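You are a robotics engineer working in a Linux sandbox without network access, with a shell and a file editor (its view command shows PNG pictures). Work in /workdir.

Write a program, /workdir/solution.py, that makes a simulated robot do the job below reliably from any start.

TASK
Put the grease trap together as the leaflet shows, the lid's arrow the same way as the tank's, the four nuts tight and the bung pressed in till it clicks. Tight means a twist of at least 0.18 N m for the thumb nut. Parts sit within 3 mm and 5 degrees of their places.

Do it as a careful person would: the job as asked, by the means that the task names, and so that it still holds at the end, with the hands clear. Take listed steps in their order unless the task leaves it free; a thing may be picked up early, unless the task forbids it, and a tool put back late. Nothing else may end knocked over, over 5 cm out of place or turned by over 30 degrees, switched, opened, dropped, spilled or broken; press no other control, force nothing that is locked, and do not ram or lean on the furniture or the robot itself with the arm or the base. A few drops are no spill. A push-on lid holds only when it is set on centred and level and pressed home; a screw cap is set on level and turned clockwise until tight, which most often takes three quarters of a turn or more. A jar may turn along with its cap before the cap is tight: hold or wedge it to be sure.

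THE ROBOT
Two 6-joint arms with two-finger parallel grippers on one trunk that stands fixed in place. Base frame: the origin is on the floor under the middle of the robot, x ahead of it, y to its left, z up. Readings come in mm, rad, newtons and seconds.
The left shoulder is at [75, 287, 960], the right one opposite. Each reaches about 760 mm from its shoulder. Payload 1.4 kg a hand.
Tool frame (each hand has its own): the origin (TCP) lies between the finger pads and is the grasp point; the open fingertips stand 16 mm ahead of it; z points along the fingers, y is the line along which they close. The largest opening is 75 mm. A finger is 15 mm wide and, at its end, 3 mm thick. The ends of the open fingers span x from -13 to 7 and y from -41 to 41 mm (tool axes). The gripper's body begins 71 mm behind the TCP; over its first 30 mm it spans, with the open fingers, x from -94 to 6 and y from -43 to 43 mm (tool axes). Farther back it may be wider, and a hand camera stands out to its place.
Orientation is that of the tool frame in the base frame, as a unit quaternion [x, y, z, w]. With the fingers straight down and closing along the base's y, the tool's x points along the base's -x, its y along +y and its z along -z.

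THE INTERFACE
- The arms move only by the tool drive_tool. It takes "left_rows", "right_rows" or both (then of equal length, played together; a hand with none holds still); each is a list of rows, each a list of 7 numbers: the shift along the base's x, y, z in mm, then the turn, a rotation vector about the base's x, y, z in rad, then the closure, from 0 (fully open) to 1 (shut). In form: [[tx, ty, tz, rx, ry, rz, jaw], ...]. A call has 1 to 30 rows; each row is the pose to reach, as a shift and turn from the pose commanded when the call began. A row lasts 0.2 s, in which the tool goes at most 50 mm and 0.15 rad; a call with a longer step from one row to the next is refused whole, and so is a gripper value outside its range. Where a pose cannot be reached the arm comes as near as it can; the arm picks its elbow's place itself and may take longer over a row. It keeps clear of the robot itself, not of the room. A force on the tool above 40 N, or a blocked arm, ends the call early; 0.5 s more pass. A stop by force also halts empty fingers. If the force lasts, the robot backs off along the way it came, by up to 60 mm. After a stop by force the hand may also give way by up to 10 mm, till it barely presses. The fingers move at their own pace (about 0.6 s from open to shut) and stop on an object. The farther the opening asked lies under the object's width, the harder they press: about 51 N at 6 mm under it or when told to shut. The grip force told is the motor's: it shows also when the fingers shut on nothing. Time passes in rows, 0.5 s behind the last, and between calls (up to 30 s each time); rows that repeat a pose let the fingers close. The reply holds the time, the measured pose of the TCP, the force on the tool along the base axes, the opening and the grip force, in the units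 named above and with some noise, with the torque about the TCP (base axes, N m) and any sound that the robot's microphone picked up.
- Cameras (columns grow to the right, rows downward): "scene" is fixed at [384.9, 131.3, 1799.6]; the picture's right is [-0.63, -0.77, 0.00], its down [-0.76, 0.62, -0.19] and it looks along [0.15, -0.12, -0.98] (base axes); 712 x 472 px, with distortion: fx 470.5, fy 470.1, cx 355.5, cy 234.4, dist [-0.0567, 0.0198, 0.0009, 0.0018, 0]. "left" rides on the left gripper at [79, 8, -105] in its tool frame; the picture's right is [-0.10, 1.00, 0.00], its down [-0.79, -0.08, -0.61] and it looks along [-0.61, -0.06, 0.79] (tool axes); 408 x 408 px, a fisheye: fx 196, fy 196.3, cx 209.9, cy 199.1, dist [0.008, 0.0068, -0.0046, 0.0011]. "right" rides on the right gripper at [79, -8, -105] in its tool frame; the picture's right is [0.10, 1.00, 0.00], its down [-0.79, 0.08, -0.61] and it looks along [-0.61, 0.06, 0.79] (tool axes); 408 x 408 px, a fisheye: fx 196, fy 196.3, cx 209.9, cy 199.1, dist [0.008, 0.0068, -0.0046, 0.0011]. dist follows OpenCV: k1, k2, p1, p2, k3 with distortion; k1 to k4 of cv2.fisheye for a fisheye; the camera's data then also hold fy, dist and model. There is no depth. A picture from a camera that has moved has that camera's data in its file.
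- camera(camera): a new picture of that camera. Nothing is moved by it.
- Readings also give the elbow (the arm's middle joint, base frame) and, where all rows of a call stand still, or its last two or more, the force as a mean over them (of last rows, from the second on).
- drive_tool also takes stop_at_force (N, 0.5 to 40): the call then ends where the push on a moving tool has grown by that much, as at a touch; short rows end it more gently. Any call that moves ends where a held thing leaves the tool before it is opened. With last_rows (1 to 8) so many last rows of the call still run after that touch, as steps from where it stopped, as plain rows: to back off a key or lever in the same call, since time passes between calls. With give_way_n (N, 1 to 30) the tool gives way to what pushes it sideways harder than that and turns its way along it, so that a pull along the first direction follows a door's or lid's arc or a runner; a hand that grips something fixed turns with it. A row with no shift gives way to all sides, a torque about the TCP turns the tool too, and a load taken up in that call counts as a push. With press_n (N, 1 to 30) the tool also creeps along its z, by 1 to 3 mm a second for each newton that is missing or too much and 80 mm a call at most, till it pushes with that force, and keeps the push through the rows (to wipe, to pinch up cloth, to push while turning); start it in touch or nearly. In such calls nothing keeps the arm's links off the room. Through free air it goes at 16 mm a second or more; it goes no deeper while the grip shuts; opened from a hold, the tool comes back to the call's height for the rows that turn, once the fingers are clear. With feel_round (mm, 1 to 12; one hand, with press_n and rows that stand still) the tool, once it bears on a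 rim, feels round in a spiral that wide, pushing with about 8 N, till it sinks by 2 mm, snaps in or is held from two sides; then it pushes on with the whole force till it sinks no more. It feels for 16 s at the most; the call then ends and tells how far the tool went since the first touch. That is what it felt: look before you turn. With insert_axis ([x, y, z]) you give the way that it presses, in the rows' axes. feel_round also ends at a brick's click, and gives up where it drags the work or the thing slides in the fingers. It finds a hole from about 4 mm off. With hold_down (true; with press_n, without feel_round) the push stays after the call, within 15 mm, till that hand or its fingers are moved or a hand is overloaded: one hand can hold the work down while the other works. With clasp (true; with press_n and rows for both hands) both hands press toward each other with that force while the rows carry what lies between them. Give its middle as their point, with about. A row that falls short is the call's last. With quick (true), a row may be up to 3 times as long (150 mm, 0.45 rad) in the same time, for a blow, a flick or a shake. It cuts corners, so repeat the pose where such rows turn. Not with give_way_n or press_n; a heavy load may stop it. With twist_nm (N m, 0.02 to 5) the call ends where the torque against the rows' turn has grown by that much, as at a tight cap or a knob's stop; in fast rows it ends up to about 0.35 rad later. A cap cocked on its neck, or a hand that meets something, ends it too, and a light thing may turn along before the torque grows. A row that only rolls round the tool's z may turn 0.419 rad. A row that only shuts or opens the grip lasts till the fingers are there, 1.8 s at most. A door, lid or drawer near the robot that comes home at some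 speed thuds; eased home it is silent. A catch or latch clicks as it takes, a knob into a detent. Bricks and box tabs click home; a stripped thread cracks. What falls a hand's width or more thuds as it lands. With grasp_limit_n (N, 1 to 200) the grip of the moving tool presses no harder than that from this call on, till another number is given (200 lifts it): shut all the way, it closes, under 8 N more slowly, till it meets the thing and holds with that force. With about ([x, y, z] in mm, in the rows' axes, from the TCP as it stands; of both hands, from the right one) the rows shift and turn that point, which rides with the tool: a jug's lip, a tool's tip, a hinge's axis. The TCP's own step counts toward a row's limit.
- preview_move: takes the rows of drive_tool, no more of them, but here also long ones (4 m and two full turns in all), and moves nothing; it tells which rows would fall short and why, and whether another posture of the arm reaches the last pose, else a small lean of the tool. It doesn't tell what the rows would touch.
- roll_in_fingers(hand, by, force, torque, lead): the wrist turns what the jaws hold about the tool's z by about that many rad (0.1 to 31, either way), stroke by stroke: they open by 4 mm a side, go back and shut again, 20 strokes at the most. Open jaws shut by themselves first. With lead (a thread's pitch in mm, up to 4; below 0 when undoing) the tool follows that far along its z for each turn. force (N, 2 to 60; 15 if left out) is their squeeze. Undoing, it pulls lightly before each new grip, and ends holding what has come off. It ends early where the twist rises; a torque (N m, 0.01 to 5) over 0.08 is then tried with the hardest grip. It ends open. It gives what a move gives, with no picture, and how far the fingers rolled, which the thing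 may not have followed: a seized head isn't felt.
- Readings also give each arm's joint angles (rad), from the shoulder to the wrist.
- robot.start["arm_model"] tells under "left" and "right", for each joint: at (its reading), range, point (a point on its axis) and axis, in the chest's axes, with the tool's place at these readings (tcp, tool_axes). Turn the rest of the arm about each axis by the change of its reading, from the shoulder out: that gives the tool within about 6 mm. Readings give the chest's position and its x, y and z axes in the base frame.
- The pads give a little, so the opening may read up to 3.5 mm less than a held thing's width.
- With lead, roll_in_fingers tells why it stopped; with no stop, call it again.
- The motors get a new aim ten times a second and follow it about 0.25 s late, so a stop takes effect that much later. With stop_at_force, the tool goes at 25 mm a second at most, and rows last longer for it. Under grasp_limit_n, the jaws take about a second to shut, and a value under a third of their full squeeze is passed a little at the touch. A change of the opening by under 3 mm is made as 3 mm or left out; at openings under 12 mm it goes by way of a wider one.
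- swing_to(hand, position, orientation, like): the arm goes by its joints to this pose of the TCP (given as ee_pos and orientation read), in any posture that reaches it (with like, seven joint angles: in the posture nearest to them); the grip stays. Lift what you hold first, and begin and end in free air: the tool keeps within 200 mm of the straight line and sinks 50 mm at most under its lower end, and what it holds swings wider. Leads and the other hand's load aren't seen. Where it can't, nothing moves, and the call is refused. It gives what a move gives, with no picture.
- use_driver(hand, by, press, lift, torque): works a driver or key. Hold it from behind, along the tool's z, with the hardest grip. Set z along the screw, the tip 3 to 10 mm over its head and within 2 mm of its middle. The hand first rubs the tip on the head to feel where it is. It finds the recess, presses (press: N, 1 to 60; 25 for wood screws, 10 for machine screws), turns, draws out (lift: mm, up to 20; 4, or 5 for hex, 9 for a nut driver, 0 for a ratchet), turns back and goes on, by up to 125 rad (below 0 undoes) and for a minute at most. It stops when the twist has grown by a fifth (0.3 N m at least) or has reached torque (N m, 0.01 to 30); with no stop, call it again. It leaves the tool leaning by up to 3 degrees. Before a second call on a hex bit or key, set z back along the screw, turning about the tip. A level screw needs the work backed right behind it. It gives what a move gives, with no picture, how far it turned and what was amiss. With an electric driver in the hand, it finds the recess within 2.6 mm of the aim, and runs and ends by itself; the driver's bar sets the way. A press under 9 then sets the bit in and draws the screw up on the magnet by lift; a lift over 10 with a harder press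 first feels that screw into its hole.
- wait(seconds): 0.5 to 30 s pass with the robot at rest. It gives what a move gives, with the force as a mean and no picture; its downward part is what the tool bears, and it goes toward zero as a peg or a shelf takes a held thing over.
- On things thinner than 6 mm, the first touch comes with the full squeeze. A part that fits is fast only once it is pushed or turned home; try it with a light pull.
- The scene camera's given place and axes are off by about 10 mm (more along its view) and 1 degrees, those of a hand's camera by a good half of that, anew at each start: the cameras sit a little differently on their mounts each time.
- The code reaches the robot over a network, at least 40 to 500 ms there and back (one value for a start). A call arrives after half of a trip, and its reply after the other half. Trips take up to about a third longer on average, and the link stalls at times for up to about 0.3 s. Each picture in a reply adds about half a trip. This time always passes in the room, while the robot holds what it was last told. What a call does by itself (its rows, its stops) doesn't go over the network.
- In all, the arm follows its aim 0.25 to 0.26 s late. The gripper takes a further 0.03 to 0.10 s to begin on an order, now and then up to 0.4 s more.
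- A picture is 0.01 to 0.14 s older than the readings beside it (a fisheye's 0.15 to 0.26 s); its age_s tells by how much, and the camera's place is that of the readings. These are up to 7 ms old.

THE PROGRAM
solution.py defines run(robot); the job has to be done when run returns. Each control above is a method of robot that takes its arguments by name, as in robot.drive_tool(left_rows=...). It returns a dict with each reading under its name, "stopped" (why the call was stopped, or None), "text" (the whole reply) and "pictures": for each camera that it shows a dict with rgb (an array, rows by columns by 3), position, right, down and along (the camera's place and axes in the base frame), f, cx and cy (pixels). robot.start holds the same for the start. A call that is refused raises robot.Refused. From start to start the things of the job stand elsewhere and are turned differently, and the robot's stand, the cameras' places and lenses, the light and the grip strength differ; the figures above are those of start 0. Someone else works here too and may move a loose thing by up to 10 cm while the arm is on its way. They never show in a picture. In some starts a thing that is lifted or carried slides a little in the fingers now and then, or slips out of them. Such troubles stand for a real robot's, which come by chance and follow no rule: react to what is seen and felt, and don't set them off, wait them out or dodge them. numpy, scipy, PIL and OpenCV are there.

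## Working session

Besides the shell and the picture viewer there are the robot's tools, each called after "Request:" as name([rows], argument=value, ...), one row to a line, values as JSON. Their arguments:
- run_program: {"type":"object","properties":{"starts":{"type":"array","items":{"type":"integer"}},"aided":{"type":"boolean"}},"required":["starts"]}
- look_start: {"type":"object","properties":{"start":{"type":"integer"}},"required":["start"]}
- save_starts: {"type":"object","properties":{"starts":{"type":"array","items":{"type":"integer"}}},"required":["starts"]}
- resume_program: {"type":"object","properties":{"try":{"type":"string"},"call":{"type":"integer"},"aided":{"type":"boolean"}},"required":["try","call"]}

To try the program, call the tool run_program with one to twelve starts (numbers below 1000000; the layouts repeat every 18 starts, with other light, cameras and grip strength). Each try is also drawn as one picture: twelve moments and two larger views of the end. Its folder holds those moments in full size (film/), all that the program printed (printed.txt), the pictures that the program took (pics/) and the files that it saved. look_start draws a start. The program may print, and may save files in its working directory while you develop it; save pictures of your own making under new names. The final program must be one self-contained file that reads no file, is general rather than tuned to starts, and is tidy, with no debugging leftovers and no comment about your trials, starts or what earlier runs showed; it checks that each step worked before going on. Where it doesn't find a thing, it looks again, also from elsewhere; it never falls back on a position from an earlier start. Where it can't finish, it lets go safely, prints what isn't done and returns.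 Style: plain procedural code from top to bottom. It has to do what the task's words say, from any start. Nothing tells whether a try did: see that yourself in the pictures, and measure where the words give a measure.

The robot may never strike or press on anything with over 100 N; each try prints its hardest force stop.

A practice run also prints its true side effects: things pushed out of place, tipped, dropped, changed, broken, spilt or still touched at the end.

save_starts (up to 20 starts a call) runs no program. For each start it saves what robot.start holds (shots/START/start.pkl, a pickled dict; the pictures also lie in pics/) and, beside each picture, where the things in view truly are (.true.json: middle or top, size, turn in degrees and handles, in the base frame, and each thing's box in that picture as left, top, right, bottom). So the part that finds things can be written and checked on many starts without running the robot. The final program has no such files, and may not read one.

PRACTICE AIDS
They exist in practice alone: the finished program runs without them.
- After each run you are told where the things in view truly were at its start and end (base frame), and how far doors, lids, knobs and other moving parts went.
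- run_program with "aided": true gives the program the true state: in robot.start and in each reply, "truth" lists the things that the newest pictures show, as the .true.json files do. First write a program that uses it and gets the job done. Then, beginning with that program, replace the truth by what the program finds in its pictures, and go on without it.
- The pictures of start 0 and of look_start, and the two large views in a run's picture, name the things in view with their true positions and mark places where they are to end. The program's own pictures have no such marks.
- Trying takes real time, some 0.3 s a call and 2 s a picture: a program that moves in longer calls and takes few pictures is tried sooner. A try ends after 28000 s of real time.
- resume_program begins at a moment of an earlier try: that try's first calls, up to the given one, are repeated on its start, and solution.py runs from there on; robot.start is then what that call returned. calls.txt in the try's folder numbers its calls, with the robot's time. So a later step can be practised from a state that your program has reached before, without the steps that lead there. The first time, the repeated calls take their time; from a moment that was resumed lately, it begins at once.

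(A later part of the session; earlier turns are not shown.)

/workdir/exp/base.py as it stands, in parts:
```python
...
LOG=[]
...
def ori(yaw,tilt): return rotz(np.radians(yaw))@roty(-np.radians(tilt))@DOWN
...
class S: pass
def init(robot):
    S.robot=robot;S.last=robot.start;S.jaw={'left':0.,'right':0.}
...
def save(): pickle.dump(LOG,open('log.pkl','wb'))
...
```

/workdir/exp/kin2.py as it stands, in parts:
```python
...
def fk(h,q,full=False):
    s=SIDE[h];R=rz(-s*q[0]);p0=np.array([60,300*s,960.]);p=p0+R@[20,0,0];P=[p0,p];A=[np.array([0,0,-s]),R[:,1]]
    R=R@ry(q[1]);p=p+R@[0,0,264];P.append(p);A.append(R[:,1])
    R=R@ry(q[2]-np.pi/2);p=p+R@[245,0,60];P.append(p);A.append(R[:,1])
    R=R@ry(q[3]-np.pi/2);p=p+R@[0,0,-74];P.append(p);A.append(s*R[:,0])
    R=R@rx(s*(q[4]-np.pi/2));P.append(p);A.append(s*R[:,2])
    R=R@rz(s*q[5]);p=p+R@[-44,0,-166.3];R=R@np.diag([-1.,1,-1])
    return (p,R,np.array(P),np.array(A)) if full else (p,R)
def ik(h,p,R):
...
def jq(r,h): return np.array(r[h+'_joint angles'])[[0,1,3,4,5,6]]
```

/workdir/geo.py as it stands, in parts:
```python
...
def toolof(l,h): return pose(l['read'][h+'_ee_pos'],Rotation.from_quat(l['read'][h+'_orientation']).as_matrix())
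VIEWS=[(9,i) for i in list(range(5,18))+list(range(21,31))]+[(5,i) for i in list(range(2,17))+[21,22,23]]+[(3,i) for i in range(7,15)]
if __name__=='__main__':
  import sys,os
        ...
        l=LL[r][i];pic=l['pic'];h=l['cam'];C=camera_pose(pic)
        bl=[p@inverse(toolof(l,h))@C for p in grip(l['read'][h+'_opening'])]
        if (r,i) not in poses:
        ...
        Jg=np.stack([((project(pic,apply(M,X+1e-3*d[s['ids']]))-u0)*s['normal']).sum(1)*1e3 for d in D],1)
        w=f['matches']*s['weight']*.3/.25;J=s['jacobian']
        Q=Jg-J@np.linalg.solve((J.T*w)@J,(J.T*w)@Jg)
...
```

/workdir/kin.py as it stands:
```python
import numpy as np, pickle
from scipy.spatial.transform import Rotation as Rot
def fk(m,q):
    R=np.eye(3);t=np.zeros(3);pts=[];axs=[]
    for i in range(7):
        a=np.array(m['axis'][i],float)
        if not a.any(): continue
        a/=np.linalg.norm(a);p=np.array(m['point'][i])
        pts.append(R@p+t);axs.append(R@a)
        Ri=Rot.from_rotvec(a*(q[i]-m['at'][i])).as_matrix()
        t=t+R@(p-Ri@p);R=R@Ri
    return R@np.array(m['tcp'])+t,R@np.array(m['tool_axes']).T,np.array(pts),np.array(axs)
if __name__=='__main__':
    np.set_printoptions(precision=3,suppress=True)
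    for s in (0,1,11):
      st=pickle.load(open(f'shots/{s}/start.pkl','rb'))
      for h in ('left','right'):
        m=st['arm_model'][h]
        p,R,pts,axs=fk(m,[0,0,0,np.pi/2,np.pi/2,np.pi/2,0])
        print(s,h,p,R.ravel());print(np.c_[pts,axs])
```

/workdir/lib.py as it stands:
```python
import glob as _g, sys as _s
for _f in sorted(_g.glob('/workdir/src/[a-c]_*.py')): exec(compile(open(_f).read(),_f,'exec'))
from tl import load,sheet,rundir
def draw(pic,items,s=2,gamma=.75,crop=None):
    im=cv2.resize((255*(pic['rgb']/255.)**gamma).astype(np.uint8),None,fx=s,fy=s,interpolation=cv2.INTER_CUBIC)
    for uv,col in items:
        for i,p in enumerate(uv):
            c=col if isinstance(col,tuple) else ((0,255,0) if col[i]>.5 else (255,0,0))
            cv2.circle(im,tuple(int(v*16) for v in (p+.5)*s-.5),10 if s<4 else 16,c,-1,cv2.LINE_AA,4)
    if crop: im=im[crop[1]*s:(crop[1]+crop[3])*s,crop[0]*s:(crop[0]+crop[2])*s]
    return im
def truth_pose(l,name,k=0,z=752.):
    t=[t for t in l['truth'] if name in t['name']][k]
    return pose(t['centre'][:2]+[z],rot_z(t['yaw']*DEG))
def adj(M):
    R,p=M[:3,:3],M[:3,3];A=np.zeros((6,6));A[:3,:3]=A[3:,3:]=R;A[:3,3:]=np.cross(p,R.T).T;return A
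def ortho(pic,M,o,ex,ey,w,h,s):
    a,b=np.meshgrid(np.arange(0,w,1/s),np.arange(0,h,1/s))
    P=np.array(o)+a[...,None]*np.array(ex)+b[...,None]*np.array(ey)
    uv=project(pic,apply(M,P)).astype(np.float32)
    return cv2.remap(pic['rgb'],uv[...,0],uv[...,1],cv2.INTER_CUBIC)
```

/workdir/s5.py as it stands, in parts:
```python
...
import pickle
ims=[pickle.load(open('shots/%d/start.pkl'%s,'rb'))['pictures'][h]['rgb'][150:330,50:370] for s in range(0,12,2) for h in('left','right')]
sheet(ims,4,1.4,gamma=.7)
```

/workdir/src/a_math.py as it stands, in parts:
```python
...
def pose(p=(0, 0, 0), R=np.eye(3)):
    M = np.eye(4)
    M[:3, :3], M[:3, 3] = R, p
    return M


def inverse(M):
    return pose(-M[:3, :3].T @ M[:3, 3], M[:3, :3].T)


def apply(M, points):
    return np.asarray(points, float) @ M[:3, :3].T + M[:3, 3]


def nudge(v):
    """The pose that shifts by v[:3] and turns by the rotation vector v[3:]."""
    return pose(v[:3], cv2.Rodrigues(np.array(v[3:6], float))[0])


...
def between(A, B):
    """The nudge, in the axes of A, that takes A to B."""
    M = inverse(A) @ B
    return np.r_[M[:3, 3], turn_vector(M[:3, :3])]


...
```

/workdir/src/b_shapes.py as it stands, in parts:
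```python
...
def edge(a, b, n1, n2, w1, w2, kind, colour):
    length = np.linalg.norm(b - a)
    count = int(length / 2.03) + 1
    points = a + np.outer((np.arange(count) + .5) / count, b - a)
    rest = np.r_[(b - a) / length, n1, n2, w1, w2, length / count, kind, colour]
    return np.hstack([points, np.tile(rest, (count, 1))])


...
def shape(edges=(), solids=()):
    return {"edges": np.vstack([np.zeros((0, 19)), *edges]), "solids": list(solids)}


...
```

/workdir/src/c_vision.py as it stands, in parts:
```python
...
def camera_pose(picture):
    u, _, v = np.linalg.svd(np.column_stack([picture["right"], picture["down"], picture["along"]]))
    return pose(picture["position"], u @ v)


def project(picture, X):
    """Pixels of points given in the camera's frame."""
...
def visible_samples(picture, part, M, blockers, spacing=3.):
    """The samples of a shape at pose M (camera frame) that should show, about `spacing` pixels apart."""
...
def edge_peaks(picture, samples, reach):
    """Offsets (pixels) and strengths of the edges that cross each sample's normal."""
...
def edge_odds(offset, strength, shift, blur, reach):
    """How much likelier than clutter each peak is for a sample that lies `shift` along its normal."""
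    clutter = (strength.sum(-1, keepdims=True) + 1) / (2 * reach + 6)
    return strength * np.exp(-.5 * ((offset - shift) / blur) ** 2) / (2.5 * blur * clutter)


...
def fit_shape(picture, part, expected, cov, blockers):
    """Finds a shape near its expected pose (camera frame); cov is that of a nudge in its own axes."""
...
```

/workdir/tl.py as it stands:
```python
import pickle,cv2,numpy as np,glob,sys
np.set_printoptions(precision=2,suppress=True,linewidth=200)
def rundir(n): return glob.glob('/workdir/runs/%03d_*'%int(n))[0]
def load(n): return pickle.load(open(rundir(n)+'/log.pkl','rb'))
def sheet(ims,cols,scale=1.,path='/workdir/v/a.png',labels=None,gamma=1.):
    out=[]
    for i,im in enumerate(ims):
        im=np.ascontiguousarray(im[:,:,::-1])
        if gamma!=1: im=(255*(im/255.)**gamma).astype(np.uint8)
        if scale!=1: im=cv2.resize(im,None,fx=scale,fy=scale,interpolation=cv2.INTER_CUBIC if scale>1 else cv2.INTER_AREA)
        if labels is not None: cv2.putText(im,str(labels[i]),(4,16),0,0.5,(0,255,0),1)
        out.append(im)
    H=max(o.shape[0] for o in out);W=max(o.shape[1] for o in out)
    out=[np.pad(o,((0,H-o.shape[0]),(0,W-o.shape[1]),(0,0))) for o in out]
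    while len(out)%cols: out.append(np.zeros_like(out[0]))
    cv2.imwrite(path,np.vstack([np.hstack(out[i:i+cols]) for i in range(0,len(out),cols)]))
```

View /workdir/v/a.png

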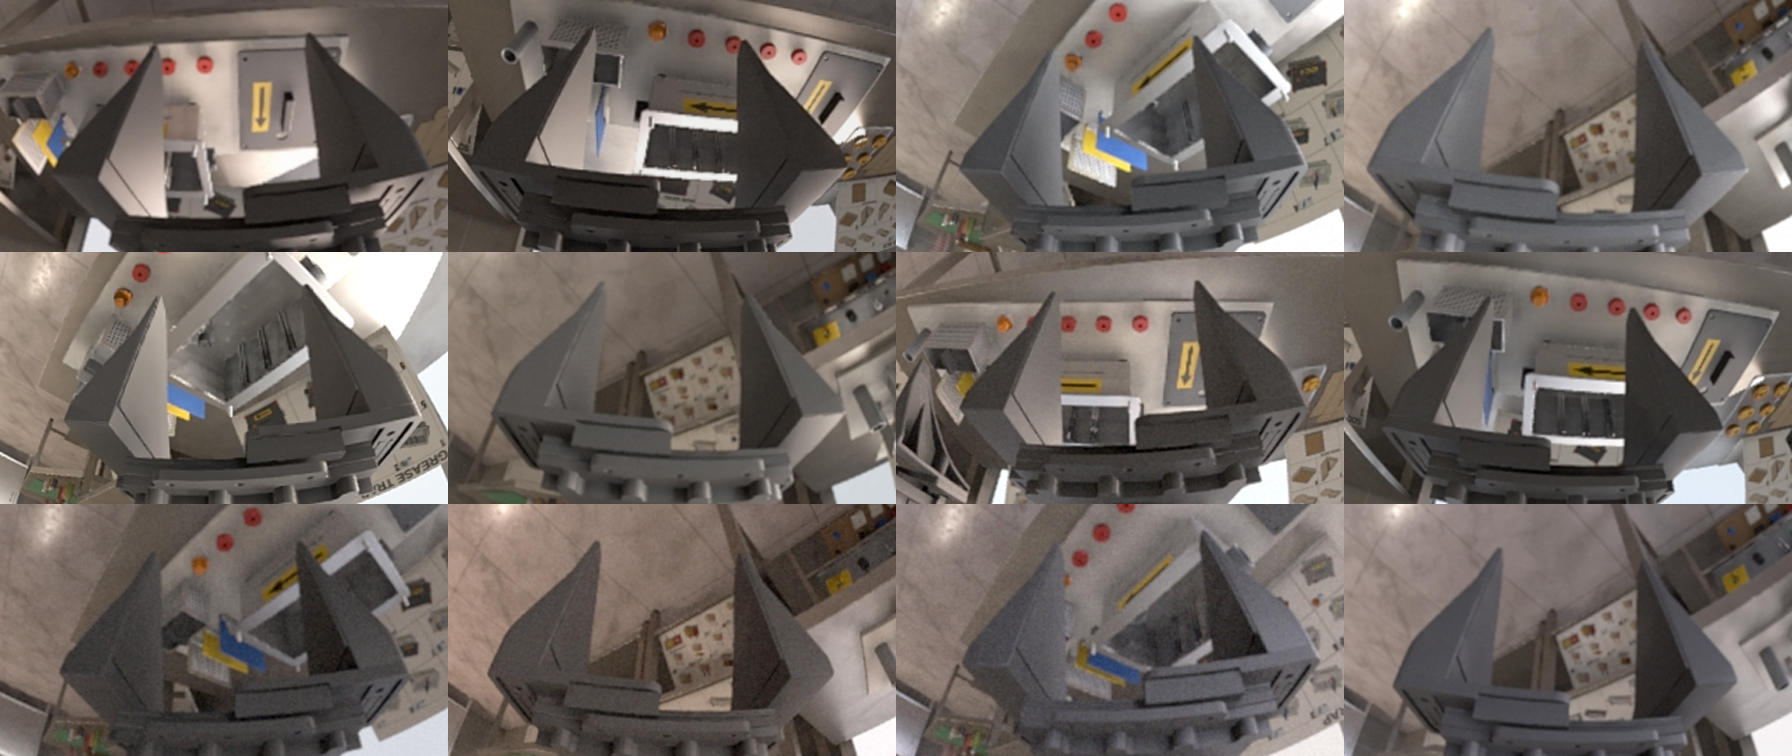

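```bash
cd /workdir; cat > fing.py <<'E'
from geo import *
ZS=np.array([16,8,0,-12,-24,-36,-48.]);ZB=np.array([16,8,0,-10,-20,-30,-40.])
g0=dict(xf0=7.,xf1=7.,zt=16.,yi=0.,yi1=0.,**{'t%d'%k:v for k,v in enumerate([2,4.5,7,11,15,18.5,21.5])},**{'b%d'%k:v for k,v in enumerate([-1,-7,-13,-21,-29,-37,-45])})
def fingers(g,op):
    E=[];X=np.array([1.,0,0])
    for s in(1,-1):
        Y=np.array([0,s,0.]);zs=ZS.copy();zs[0]=g['zt'];zb=ZB.copy();zb[0]=g['zt']
        xf=lambda z:g['xf0']+(g['xf1']-g['xf0'])*(16-z)/64
        yi=lambda z:op/2+g['yi']+g['yi1']*(16-z)/64
        o=[np.array([xf(z),s*(op/2+g['t%d'%k]),z]) for k,z in enumerate(zs)]
        b=[np.array([g['b%d'%k],s*yi(z),z]) for k,z in enumerate(zb)]
        f=[np.array([xf(z),s*yi(z),z]) for z in zs]
        for k in range(6):
            E.append(edge(o[k],o[k+1],X,Y,9,9,PRINTED,ANY));E.append(edge(b[k],b[k+1],-Y,-X,9,9,PRINTED,ANY));E.append(edge(f[k],f[k+1],X,-Y,9,9,PRINTED,ANY))
        E.append(edge(f[0],b[0],-Y,UP,9,9,PRINTED,ANY));E.append(edge(f[0],o[0],X,UP,9,9,PRINTED,ANY))
    return shape(E)
if __name__=='__main__':
  V={}
  for s in range(18):
    st=pickle.load(open('shots/%d/start.pkl'%s,'rb'))
    for h in('left','right'): V[s,h]=[(st['pictures'][h],st[h+'_opening'],inverse(toolof({'read':st},h))@camera_pose(st['pictures'][h]))]
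  for r,s,idx in[(5,11,[3,9,16,17,18,19,22,26]),(9,5,[3,5,11,17,18,19,21,25]),(3,1,[0,3,7,10])]:
    L=load(r)
    for i in idx: l=L[i];h=l['cam'];V[s,h].append((l['pic'],l['read'][h+'_opening'],None))
  g=dict(g0);names=list(g);mount={}
  for it in range(6):
    H=np.eye(len(names))/3.**2;b=np.zeros(len(names));ms=[];out=[]
    for key,vs in V.items():
        M0=inverse(vs[0][2]);A=adj(inverse(M0));cov=A@np.diag([4,4,4,.015,.015,.015])**2@A.T
        if it<3: mount[key]=fit_shape(vs[0][0],fingers(g,vs[0][1]),M0,cov,[])['pose']
        M=mount[key];Js=[];Gs=[];ws=[];rs=[]
        for pic,op,_ in vs:
            K=fingers(g,op);s=visible_samples(pic,K,M,[],2.);o,st=edge_peaks(pic,s,5);od=edge_odds(o,st,0,1.5 if it<3 else .8,5);m=od.sum(1)/(.4+od.sum(1));tg=(od*o).sum(1)/(od.sum(1)+1e-9)
            X=K['edges'][s['ids'],:3];u0=s['uv'];D=[fingers({**g,n:g[n]+1e-4},op)['edges'][s['ids'],:3]-X for n in names]
            Gs.append(np.stack([((project(pic,apply(M,X+d))-u0)*s['normal']).sum(1)*1e4 for d in D],1));Js.append(s['jacobian']);ws.append(m);rs.append(tg);ms.append(m.mean())
            out.append((key,pic,s['uv'],m))
        J=np.vstack(Js);Gm=np.vstack(Gs);w=np.concatenate(ws);r=np.concatenate(rs);P=np.linalg.inv(cov);aw=between(M0,M)
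        Hjj=(J.T*w)@J+P;Hjg=(J.T*w)@Gm;bj=(J.T*w)@r-P@aw
        H+=(Gm.T*w)@Gm-Hjg.T@np.linalg.solve(Hjj,Hjg);b+=(Gm.T*w)@r-Hjg.T@np.linalg.solve(Hjj,bj);mount[key]=M@nudge(np.linalg.solve(Hjj,bj))
    H[2,2]+=1e5
    d=np.linalg.solve(H,b)
    for n,x in zip(names,d):g[n]+=x
    print(it,np.mean(ms).round(3),np.abs(d).max().round(2))
  print({n:round(float(g[n]),1) for n in names})
  for h in('left','right'):
    e=np.array([between(V[s,h][0][2],inverse(mount[s,h])) for s in range(18)])*[1,1,1,57.3,57.3,57.3];print(h,e.mean(0),e.std(0))
    e=np.array([between(V[0,h][0][2],V[s,h][0][2]) for s in range(18)])*[1,1,1,57.3,57.3,57.3];print(' given',e.mean(0),e.std(0))
    e=np.array([between(V[0,h][0][2],inverse(mount[s,h])) for s in range(18)])*[1,1,1,57.3,57.3,57.3];print(' true',e.mean(0),e.std(0))
  pickle.dump((g,mount),open('fing.pkl','wb'))
  sheet([draw(p,[(u,m)],s=3,crop=(70,160,280,130)) for k,p,u,m in out if k in[(11,'left'),(2,'right')]][:10],2)
E
time python3 fing.py
```

```text
0 0.685 4.9
1 0.728 2.52
2 0.752 1.48
3 0.786 1.18
4 0.799 1.67
5 0.819 1.73
{'xf0': 5.4, 'xf1': 6.4, 'zt': 16.0, 'yi': -0.4, 'yi1': 2.7, 't0': 3.0, 't1': 4.2, 't2': 5.5, 't3': 7.8, 't4': 12.7, 't5': 17.5, 't6': 22.2, 'b0': -4.0, 'b1': -13.4, 'b2': -21.4, 'b3': -29.5, 'b4': -37.6, 'b5': -45.9, 'b6': -54.6}
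left [-0.04  1.25 -1.32 -0.08 -0.09  0.  ] [3.19 2.77 5.4  0.33 0.4  0.42]
 given [ 0.59  0.81  0.42 -0.01 -0.17  0.05] [0.51 0.74 0.47 0.06 0.06 0.07]
 true [ 0.56  2.06 -0.91 -0.09 -0.26  0.05] [3.01 2.64 5.18 0.33 0.38 0.41]
right [ 0.54 -0.52  0.04  0.03 -0.07  0.08] [3.25 3.91 6.17 0.32 0.22 0.36]
 given [-0.56  0.76  0.44  0.01 -0.07  0.04] [0.82 0.56 0.43 0.06 0.06 0.05]
 true [-0.02  0.24  0.48  0.04 -0.14  0.13] [3.43 3.77 6.1  0.33 0.21 0.35]
real	0m13.314s
user	0m20.578s
sys	0m0.456s
```

View /workdir/v/a.png

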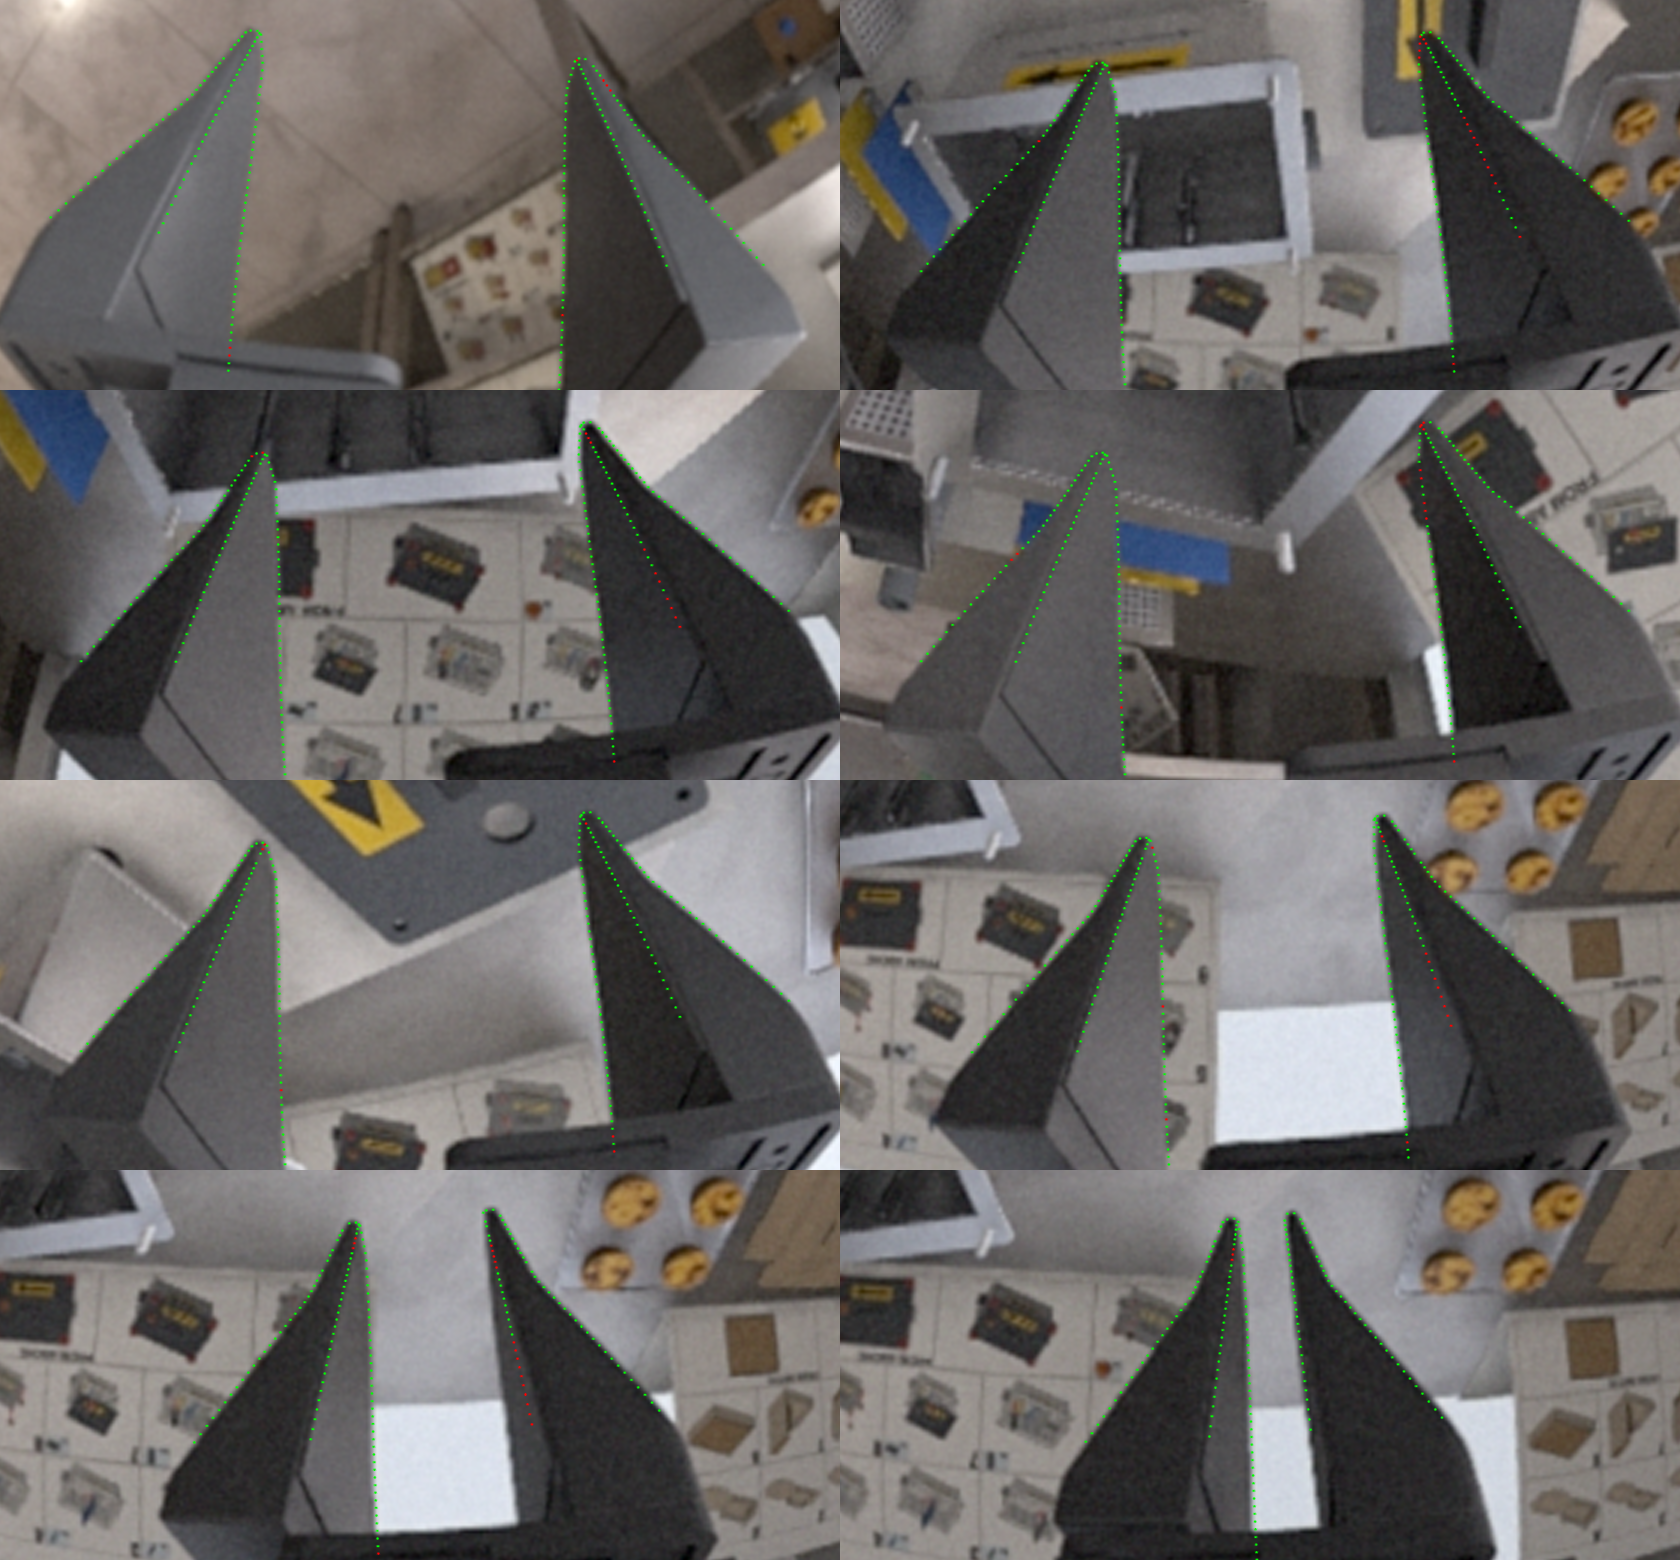

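```bash
cd /workdir; cat > s6.py <<'E'
from geo import *
from kin import *
import sys;sys.path.insert(0,'exp')
from kin2 import fk,ik,jq
from scipy.optimize import least_squares
for s in (0,1,7,16):
    st=pickle.load(open('shots/%d/start.pkl'%s,'rb'));print(st['chest position'],st['chest axes'],st['left_ee_pos'],st['left_orientation'],st['left_joint angles'],st['pictures']['left']['position'],st['pictures']['left']['right'])
g,poses=pickle.load(open('geo.pkl','rb'));_,mount=pickle.load(open('fing.pkl','rb'))
def grav(h,q):
    p,R,P,A=fk(h,q,True)
    pts=[((P[1]+P[2])/2,1.47,1),((P[2]+P[3])/2,1.,2),((P[3]+P[4])/2,.47,3),(P[4]+R[:,2]*10,.4,4),(P[4]+R[:,2]*80,.8,5)]
    return np.array([sum(np.cross(c-P[j],[0,0,-9.81e-3*m])@A[j] for c,m,k in pts if k>=j) for j in range(6)])
for r,s,h in[(9,5,'right'),(9,5,'left'),(5,11,'left'),(3,1,'left')]:
    L=load(r);vs=[i for (rr,i) in poses if rr==r and L[i]['cam']==h]
    W=truth_pose([x for x in L if any('tank' in t['name'] for t in x['truth'] or [])][0],'tank')
    Q=[ik(h,*(lambda M:(M[:3,3],M[:3,:3]))(camera_pose(L[i]['pic'])@inverse(inverse(toolof(L[vs[0]],h))@camera_pose(L[vs[0]]['pic']))))[0] for i in vs]
    for sag in(0,1):
        def res(x,pr=True):
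            out=[]
            for i,q in zip(vs,Q):
                p,R=fk(h,q+x[:6]+sag*x[6:12]*grav(h,q));T=pose(p,R)@nudge(x[12:18])
                out.append(between(T,W@nudge([x[18],x[19],0,0,0,x[20]])@inverse(poses[r,i])@mount[s,h])*[1,1,1,200,200,200])
            return np.r_[np.ravel(out),x[:6]/.05,x[6:12]/.02,x[12:15]/1.5,x[15:18]/.01,x[18:20]/.5,x[20]/.005] if pr else np.array(out)
        o=least_squares(res,np.zeros(21),x_scale='jac');e=res(o.x,False)
        print(r,h,sag,'rms',e.std(0),'off',o.x[:6]*1e3,'sag',o.x[6:12]*1e3,'mnt',o.x[12:15],o.x[15:18]*1e3)
    if r==9:print(e)
E
python3 s6.py
```

```text
[0.0, -0.1, 959.9] [[1.0, 0.0004, 0.0], [-0.0004, 1.0, 0.0], [0.0, 0.0, 1.0]] [256.8, 95.9, 1014.0] [0.003, 1.0, 0.0, 0.004] [0.707, 0.169, 0.0, 1.506, 1.461, 1.578, 0.702] [ 175.6  103.6 1116.9] [0.1  0.99 0.  ]
[0.0, 0.1, 959.9] [[1.0, 0.0, 0.0], [0.0, 1.0, 0.0], [0.0, 0.0, 1.0]] [312.2, 436.4, 1014.0] [0.0, 1.0, 0.005, 0.0] [-0.428, 0.211, 0.0, 1.456, 1.47, 1.58, -0.426] [ 233.6  442.5 1117.9] [0.1  1.   0.01]
[0.0, -0.0, 959.9] [[1.0, 0.0, 0.0], [0.0, 1.0, 0.0], [0.0, 0.0, 1.0]] [280.6, 357.2, 1012.9] [0.006, 1.0, -0.003, 0.005] [-0.215, -0.009, 0.0, 1.702, 1.44, 1.564, -0.229] [ 199.2  366.5 1115.8] [ 0.11  0.99 -0.01]
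[-0.0, -0.2, 960.0] [[1.0, 0.0, 0.0], [0.0, 1.0, 0.0], [0.0, 0.0, 1.0]] [263.5, 292.4, 1012.6] [0.001, 1.0, -0.004, -0.001] [0.026, -0.086, 0.0, 1.778, 1.45, 1.562, 0.024] [ 185.6  301.3 1116.3] [ 0.1   0.99 -0.01]
9 right 0 rms [2.05 2.41 1.14 0.9  0.59 0.66] off [ 11.1  -58.68  70.   -82.16  10.61  -9.45] sag [ 0. -0.  0.  0.  0.  0.] mnt [ 2.24 -0.06 -1.41] [ 2.92 -9.64 -0.27]
9 right 1 rms [1.6  2.33 1.05 0.74 0.73 0.63] off [  11.09 -107.62   72.71  -83.74    9.97   -7.64] sag [-0.    3.37  1.84 -3.1  13.96 -0.  ] mnt [ 1.79 -0.33  0.4 ] [ 4.11 -8.05  0.34]
[[ 1.99  1.38 -0.96  0.14 -1.02  0.3 ]
 [-0.01  1.65 -1.2   0.34 -0.78  0.2 ]
 [-0.84  4.05  0.3   0.86 -0.7   0.1 ]
 [ 0.2   0.97 -0.98  1.72 -0.44 -0.19]
 [-2.68  1.59  0.36 -0.25  0.82 -0.53]
 [ 0.01  1.24 -0.33 -0.43  0.38 -0.56]
 [ 3.01  0.49 -1.12  0.43 -0.7  -0.53]
 [ 1.38 -2.05 -0.25 -0.69 -0.05  0.9 ]
 [-1.39  1.21  0.47 -0.37  0.91 -0.25]
 [ 0.77 -0.3   0.23  0.53  0.13 -0.93]
 [ 1.61 -2.28  1.31 -1.18 -0.83 -0.47]
 [-1.59 -3.45  2.7  -0.78  0.83  0.67]
 [-1.65 -4.64 -0.38 -0.11  1.04  1.31]]
9 left 0 rms [0.61 0.81 0.82 0.54 0.67 0.79] off [-19.68   2.61  -3.96  25.81 -33.68  31.88] sag [-0. -0.  0.  0. -0. -0.] mnt [ 1.07  0.85 -0.88] [ 5.01  3.28 -2.94]
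9 left 1 rms [0.39 0.85 0.8  0.48 0.42 0.8 ] off [-19.52   4.64 -15.04  15.46 -33.23  29.83] sag [-0.   -0.36  2.   11.47  2.82  0.  ] mnt [ 0.88  1.07 -0.31] [ 6.61  3.16 -3.28]
[[-0.15 -0.43 -1.12  0.72  0.56 -1.29]
 [-0.59  0.07 -0.66  0.52  0.12 -0.72]
 [ 0.15  0.8  -1.36  0.24 -0.65 -0.98]
 [ 0.16 -0.13 -0.11 -0.05  0.13 -0.4 ]
 [ 0.32  1.13  0.39 -0.77 -0.34 -0.18]
 [ 0.32  0.15 -0.17 -0.08 -0.16  0.66]
 [ 0.53  1.27  0.34 -0.45 -0.52  0.01]
 [-0.69 -1.74  0.54 -0.44  0.05  0.89]
 [-0.03  0.01  0.64 -0.05  0.68  0.63]
 [ 0.38 -0.64  1.37  0.68  0.31  1.22]]
5 left 0 rms [0.97 1.07 0.84 0.75 0.66 0.53] off [12.33  4.71 -9.8   3.39 48.2  53.08] sag [ 0. -0.  0.  0. -0. -0.] mnt [ 1.87 -0.44 -1.37] [-2.2  -5.95 -1.27]
5 left 1 rms [0.97 0.99 0.75 0.78 0.51 0.54] off [ 12.93  -4.09 -30.75  -1.04  48.4   52.86] sag [  0.     0.46   4.63   2.04 -13.89   0.  ] mnt [ 2.06 -0.35 -1.05] [-2.72 -2.77 -1.42]
3 left 0 rms [0.81 1.05 0.79 0.53 0.51 0.63] off [ -6.52   8.08 -14.29  18.16 -12.56  16.15] sag [-0.  0.  0. -0. -0. -0.] mnt [ 1.82 -1.14 -2.42] [-3.17  5.83  1.59]
3 left 1 rms [0.7  0.98 0.22 0.57 0.52 0.6 ] off [ -6.13  30.61 -41.19  21.9  -11.01  17.39] sag [-0.   -1.85  3.73  5.01 11.76  0.  ] mnt [ 1.71 -1.19 -2.02] [-1.55  3.72  1.63]
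```

```bash
cd /workdir; cat > exp/e6.py <<'E'
def cmdq(h,qs,jaw=0.,**k):
    p0,R0=S.cmd[h];rows=[]
    for q in qs:
        p,R=fk(h,q);rows.append([float(x) for x in (*(p-p0),*Rot.from_matrix(R@R0.T).as_rotvec(),jaw)])
    r=S.last=S.robot.drive_tool(**{h+'_rows':rows},**k);S.cmd[h]=(p,R);S.q[h]=q
    LOG.append(dict(tag=S.tag,qc=np.array(qs),read={k:v for k,v in r.items() if k not in('pictures','truth')}))
    return jq(r,h)
def run(robot):
    init(robot);h='left';S.cmd={};S.q={};rng=np.random.default_rng(0)
    for p,R in[(np.array([500,200,980.]),ori(-13,30)),(np.array([680,200,930.]),ori(-5,50))]:
        r=robot.swing_to(hand=h,position=[float(x) for x in p],orientation=[float(x) for x in Rot.from_matrix(R).as_quat()]);print(r['text'])
        S.cmd[h]=(p,R);q0=ik(h,p,R)[0];S.tag='hold';cmdq(h,[q0]*3)
        S.tag='ramp';d=0
        for s,n in((1,16),(-1,28)):
            for i in range(n):
                d+=s*.002;cmdq(h,[q0+d*np.array([1,1,-1,1,1,1])])
        S.tag='jump'
        for i in range(25):
            q=q0+rng.uniform(-1,1,6)*.04*[1,1,1,1,1,1];a=S.q[h];cmdq(h,[a+(q-a)*f for f in(.5,.85,1,1,1)])
    print(S.last['text']);save()
E
cat exp/base.py exp/kin2.py exp/e6.py > solution.py
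```

```text
(no output)
```

Request:
run_program(starts=[5,0], aided=true)

```text
start 5: the program ran to its end; ended at 157 s after 142 calls; force stops 0; side effects: none; picture: runs/010_start5/film.png
truly, at the start (base frame, mm): grease trap tank middle [561.0, -44.0, 818.0], turned -90.0 degrees; perforated screen middle [585.0, -334.0, 797.0], turned -90.0 degrees; arched baffle middle [585.0, -234.0, 798.0], turned -90.0 degrees; low weir middle [585.0, -284.0, 788.0], turned -90.0 degrees; crumb strainer middle [444.0, -259.0, 798.0], turned 0.0 degrees; outlet pipe middle [444.0, -369.0, 792.0], turned -90.0 degrees; trap lid middle [519.0, 218.0, 768.0], turned 0.0 degrees; thumb nut middle [414.0, 81.0, 761.0], turned -90.0 degrees; thumb nut middle [414.0, 21.0, 761.0], turned -90.0 degrees; thumb nut middle [414.0, -39.0, 761.0], turned -90.0 degrees; thumb nut middle [414.0, -99.0, 761.0], turned -90.0 degrees; inspection bung middle [414.0, -159.0, 765.0], turned -90.0 degrees; white parts board middle [519.0, -44.0, 754.0], turned -90.0 degrees
truly, at the end (base frame, mm): grease trap tank middle [561.0, -44.0, 818.0], turned -90.0 degrees; perforated screen middle [585.0, -334.0, 797.0], turned -90.0 degrees; arched baffle middle [585.0, -234.0, 798.0], turned -90.0 degrees; low weir middle [585.0, -284.0, 788.0], turned -90.0 degrees; crumb strainer middle [444.0, -259.0, 798.0], turned 0.0 degrees; outlet pipe middle [444.0, -369.0, 792.0], turned -90.0 degrees; trap lid middle [519.0, 218.0, 768.0], turned 0.0 degrees; thumb nut middle [414.0, 81.0, 761.0], turned -90.0 degrees; thumb nut middle [414.0, 21.0, 761.0], turned -90.0 degrees; thumb nut middle [414.0, -39.0, 761.0], turned -90.0 degrees; thumb nut middle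 [414.0, -99.0, 761.0], turned -90.0 degrees; inspection bung middle [414.0, -159.0, 765.0], turned -90.0 degrees; tart middle [666.0, 383.0, 754.0], turned 147.0 degrees; tart middle [750.0, 383.0, 754.0], turned -99.0 degrees; tart middle [834.0, 383.0, 754.0], turned 15.0 degrees; baking tray middle [750.0, 424.0, 744.0], turned 90.0 degrees
time_s: 1.1
left_ee_pos: [497.8, 202.4, 981.5]
left_orientation: [0.104, 0.961, -0.029, 0.256]
left_contact_force: [-5.6, 2.5, -3.5]
left_wrist_torque: [-0.03, -0.1, 0.09]
left_opening: 74.9
left_finger_force: 0.0
left_joint angles: [0.218, 0.367, 0.0, 1.422, 0.829, 1.567, 0.002]
left_elbow: [172.0, 275.0, 1206.0]
right_ee_pos: [285.0, -170.4, 1014.4]
right_orientation: [-0.001, 1.0, -0.001, -0.008]
right_contact_force: [1.0, 0.5, 1.1]
right_wrist_torque: [0.0, 0.02, -0.02]
right_opening: 74.9
right_finger_force: 0.1
right_joint angles: [0.447, 0.12, 0.0, 1.564, 1.471, 1.566, 0.443]
right_elbow: [107.2, -278.1, 1222.0]
chest position: [-0.1, -0.2, 960.1]
chest axes: [[1.0, 0.0001, 0.0], [-0.0001, 1.0, 0.0], [0.0, 0.0, 1.0]]
time_s: 79.1
left_ee_pos: [676.0, 197.8, 930.2]
left_orientation: [0.046, 0.907, -0.022, 0.418]
left_contact_force: [-9.9, 1.5, -1.9]
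left_wrist_torque: [0.04, -0.06, -0.06]
left_opening: 74.9
left_finger_force: 0.1
left_joint angles: [0.176, 0.852, 0.0, 1.014, 0.412, 1.627, 0.049]
left_elbow: [275.1, 262.1, 1134.0]
right_ee_pos: [284.6, -170.2, 1014.2]
right_orientation: [-0.002, 1.0, -0.001, -0.008]
right_contact_force: [-0.8, -0.5, -0.2]
right_wrist_torque: [-0.03, -0.02, -0.01]
right_opening: 74.9
right_finger_force: 0.1
right_joint angles: [0.449, 0.12, 0.0, 1.566, 1.471, 1.566, 0.443]
right_elbow: [106.2, -278.2, 1222.1]
chest position: [-0.1, -0.2, 960.1]
chest axes: [[1.0, 0.0, 0.0], [0.0, 1.0, 0.0], [0.0, 0.0, 1.0]]
time_s: 156.6
left_ee_pos: [679.9, 202.1, 939.5]
left_orientation: [0.028, 0.905, -0.018, 0.424]
left_contact_force: [-6.5, 1.2, -1.2]
left_mean force: [-7.27, 0.8, -1.1]
left_wrist_torque: [0.02, -0.05, -0.07]
left_opening: 74.9
left_finger_force: 0.0
left_joint angles: [0.171, 0.855, 0.0, 0.979, 0.433, 1.646, 0.075]
left_elbow: [276.1, 263.1, 1133.1]
right_ee_pos: [284.6, -170.2, 1014.3]
right_orientation: [-0.002, 1.0, -0.001, -0.008]
right_contact_force: [0.5, 0.8, -0.2]
right_mean force: [-0.18, 0.17, -0.32]
right_wrist_torque: [0.0, 0.01, 0.0]
right_opening: 74.9
right_finger_force: 0.0
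right_joint angles: [0.449, 0.12, 0.0, 1.566, 1.471, 1.566, 0.443]
right_elbow: [106.2, -278.2, 1222.1]
left joints allow a turn about the tool's z of: [2.094, -1.92]
chest position: [-0.1, -0.2, 960.1]
chest axes: [[1.0, 0.0, 0.0], [0.0, 1.0, 0.0], [0.0, 0.0, 1.0]]

start 0: the program ran to its end; ended at 157 s after 142 calls; force stops 0; side effects: none; picture: runs/010_start0/film.png
truly, at the start (base frame, mm): grease trap tank middle [565.0, -80.0, 818.0], turned -93.0 degrees; perforated screen middle [576.0, -371.0, 797.0], turned -93.0 degrees; arched baffle middle [580.0, -271.0, 798.0], turned -93.0 degrees; low weir middle [578.0, -321.0, 788.0], turned -93.0 degrees; crumb strainer middle [438.0, -290.0, 798.0], turned -3.0 degrees; outlet pipe middle [433.0, -400.0, 792.0], turned -93.0 degrees; trap lid middle [534.0, 183.0, 768.0], turned -3.0 degrees; thumb nut middle [423.0, 51.0, 761.0], turned -93.0 degrees; thumb nut middle [421.0, -9.0, 761.0], turned -93.0 degrees; thumb nut middle [418.0, -69.0, 761.0], turned -93.0 degrees; thumb nut middle [415.0, -129.0, 761.0], turned -93.0 degrees; inspection bung middle [413.0, -189.0, 765.0], turned -93.0 degrees; white parts board middle [523.0, -78.0, 754.0], turned -93.0 degrees
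truly, at the end (base frame, mm): grease trap tank middle [565.0, -80.0, 818.0], turned -93.0 degrees; perforated screen middle [576.0, -371.0, 797.0], turned -93.0 degrees; arched baffle middle [580.0, -271.0, 798.0], turned -93.0 degrees; low weir middle [578.0, -321.0, 788.0], turned -93.0 degrees; crumb strainer middle [438.0, -290.0, 798.0], turned -3.0 degrees; outlet pipe middle [433.0, -400.0, 792.0], turned -93.0 degrees; trap lid middle [534.0, 183.0, 768.0], turned -3.0 degrees; thumb nut middle [423.0, 51.0, 761.0], turned -93.0 degrees; thumb nut middle [421.0, -9.0, 761.0], turned -93.0 degrees; thumb nut middle [418.0, -69.0, 761.0], turned -93.0 degrees; thumb nut middle [415.0, -129.0, 761.0], turned -93.0 degrees; inspection bung middle [413.0, -189.0, 765.0], turned -93.0 degrees; tart middle [666.0, 383.0, 754.0], turned 147.0 degrees; tart middle [750.0, 383.0, 754.0], turned -99.0 degrees; tart middle [834.0, 383.0, 754.0], turned 15.0 degrees; baking tray middle [750.0, 424.0, 744.0], turned 90.0 degrees
time_s: 1.1
left_ee_pos: [498.6, 202.4, 982.7]
left_orientation: [0.105, 0.959, -0.028, 0.26]
left_contact_force: [-5.9, 0.6, -2.2]
left_wrist_torque: [0.02, -0.02, 0.06]
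left_opening: 75.0
left_finger_force: 0.1
left_joint angles: [0.218, 0.363, 0.0, 1.426, 0.824, 1.571, 0.0]
left_elbow: [171.1, 274.9, 1207.1]
right_ee_pos: [277.5, -185.1, 1012.9]
right_orientation: [-0.001, 1.0, 0.004, -0.002]
right_contact_force: [-1.3, -0.8, -0.3]
right_wrist_torque: [0.0, 0.0, 0.01]
right_opening: 75.0
right_finger_force: 0.2
right_joint angles: [0.41, 0.058, 0.0, 1.635, 1.449, 1.562, 0.408]
right_elbow: [92.1, -285.9, 1223.9]
chest position: [0.0, -0.1, 959.9]
chest axes: [[1.0, 0.0, 0.0], [0.0, 1.0, 0.0], [0.0, 0.0, 1.0]]
time_s: 79.7
left_ee_pos: [676.4, 197.8, 929.2]
left_orientation: [0.046, 0.908, -0.02, 0.417]
left_contact_force: [-7.5, 1.5, -0.3]
left_wrist_torque: [0.01, 0.06, -0.02]
left_opening: 75.0
left_finger_force: 0.0
left_joint angles: [0.176, 0.857, 0.0, 1.007, 0.417, 1.63, 0.049]
left_elbow: [275.9, 260.9, 1132.9]
right_ee_pos: [277.6, -185.2, 1013.0]
right_orientation: [-0.001, 1.0, 0.004, -0.002]
right_contact_force: [0.3, 0.7, 0.8]
right_wrist_torque: [0.04, 0.01, 0.01]
right_opening: 75.0
right_finger_force: 0.0
right_joint angles: [0.41, 0.058, 0.0, 1.635, 1.449, 1.562, 0.408]
right_elbow: [92.1, -285.9, 1223.9]
chest position: [0.0, -0.1, 959.9]
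chest axes: [[1.0, 0.0, 0.0], [0.0, 1.0, 0.0], [0.0, 0.0, 1.0]]
time_s: 156.6
left_ee_pos: [679.9, 203.4, 939.7]
left_orientation: [0.029, 0.906, -0.018, 0.422]
left_contact_force: [-5.3, 0.4, -0.6]
left_mean force: [-5.0, 0.69, -0.76]
left_wrist_torque: [-0.03, -0.01, -0.07]
left_opening: 75.0
left_finger_force: 0.1
left_joint angles: [0.169, 0.859, 0.0, 0.97, 0.443, 1.642, 0.072]
left_elbow: [277.0, 262.9, 1132.9]
right_ee_pos: [277.5, -185.2, 1013.0]
right_orientation: [-0.001, 1.0, 0.004, -0.001]
right_contact_force: [1.0, -0.1, -0.4]
right_mean force: [0.18, 0.15, 0.08]
right_wrist_torque: [0.04, 0.02, -0.02]
right_opening: 75.0
right_finger_force: 0.1
right_joint angles: [0.41, 0.058, 0.0, 1.635, 1.449, 1.564, 0.408]
right_elbow: [92.1, -285.9, 1223.9]
left joints allow a turn about the tool's z of: [2.094, -1.92]
chest position: [0.0, -0.1, 959.9]
chest axes: [[1.0, 0.0, 0.0], [0.0, 1.0, 0.0], [0.0, 0.0, 1.0]]
```

```bash
cd /workdir; ls runs
```

```text
002_start16
003_start1
004_start1
005_start11
006_start11
007_start11
008_start6
009_start5
010_start0
010_start5
```

```bash
cd /workdir; cat > s7.py <<'E'
from lib import *
import pickle,sys;sys.path.insert(0,'exp')
from kin2 import fk,ik,jq
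import matplotlib;matplotlib.use('Agg');import matplotlib.pyplot as plt
fig,ax=plt.subplots(4,6,figsize=(18,10))
for n,d in enumerate(['010_start5','010_start0']):
    L=pickle.load(open('runs/%s/log.pkl'%d,'rb'));h='left'
    qc=np.array([l['qc'][-1] for l in L]);q=np.array([jq(l['read'],h) for l in L]);tag=np.array([l['tag'] for l in L])
    tau=[]
    for l,qq in zip(L,q):
        p,R,P,A=fk(h,qq,True);F=np.array(l['read'][h+'_contact_force']);T=np.array(l['read'][h+'_wrist_torque'])
        tau.append([(np.cross((p-P[j])/1e3,F)+T)@A[j] for j in range(6)])
    tau=np.array(tau);e=qc-q
    for j in range(6):
        ax[2*n,j].plot(e[:,j]*1e3,'.-');ax[2*n,j].grid()
        ax[2*n+1,j].plot(e[:,j]*1e3,tau[:,j],'.');k=np.polyfit(e[:,j],tau[:,j],1);ax[2*n+1,j].set_title('%.1f %.2f sd %.2f'%(*k,np.std(tau[:,j]-np.polyval(k,e[:,j]))))
    print([(i,l['read']['stopped']) for i,l in enumerate(L) if l['read']['stopped']],np.diff([l['read']['time_s'] for l in L])[[3,4,5,50,51]])
plt.tight_layout();plt.savefig('v/a.png',dpi=90)
E
python3 s7.py
```

```text
Traceback (most recent call last):
  File "/workdir/s7.py", line 4, in <module>
    import matplotlib;matplotlib.use('Agg');import matplotlib.pyplot as plt
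    ^^^^^^^^^^^^^^^^^
ModuleNotFoundError: No module named 'matplotlib'
```

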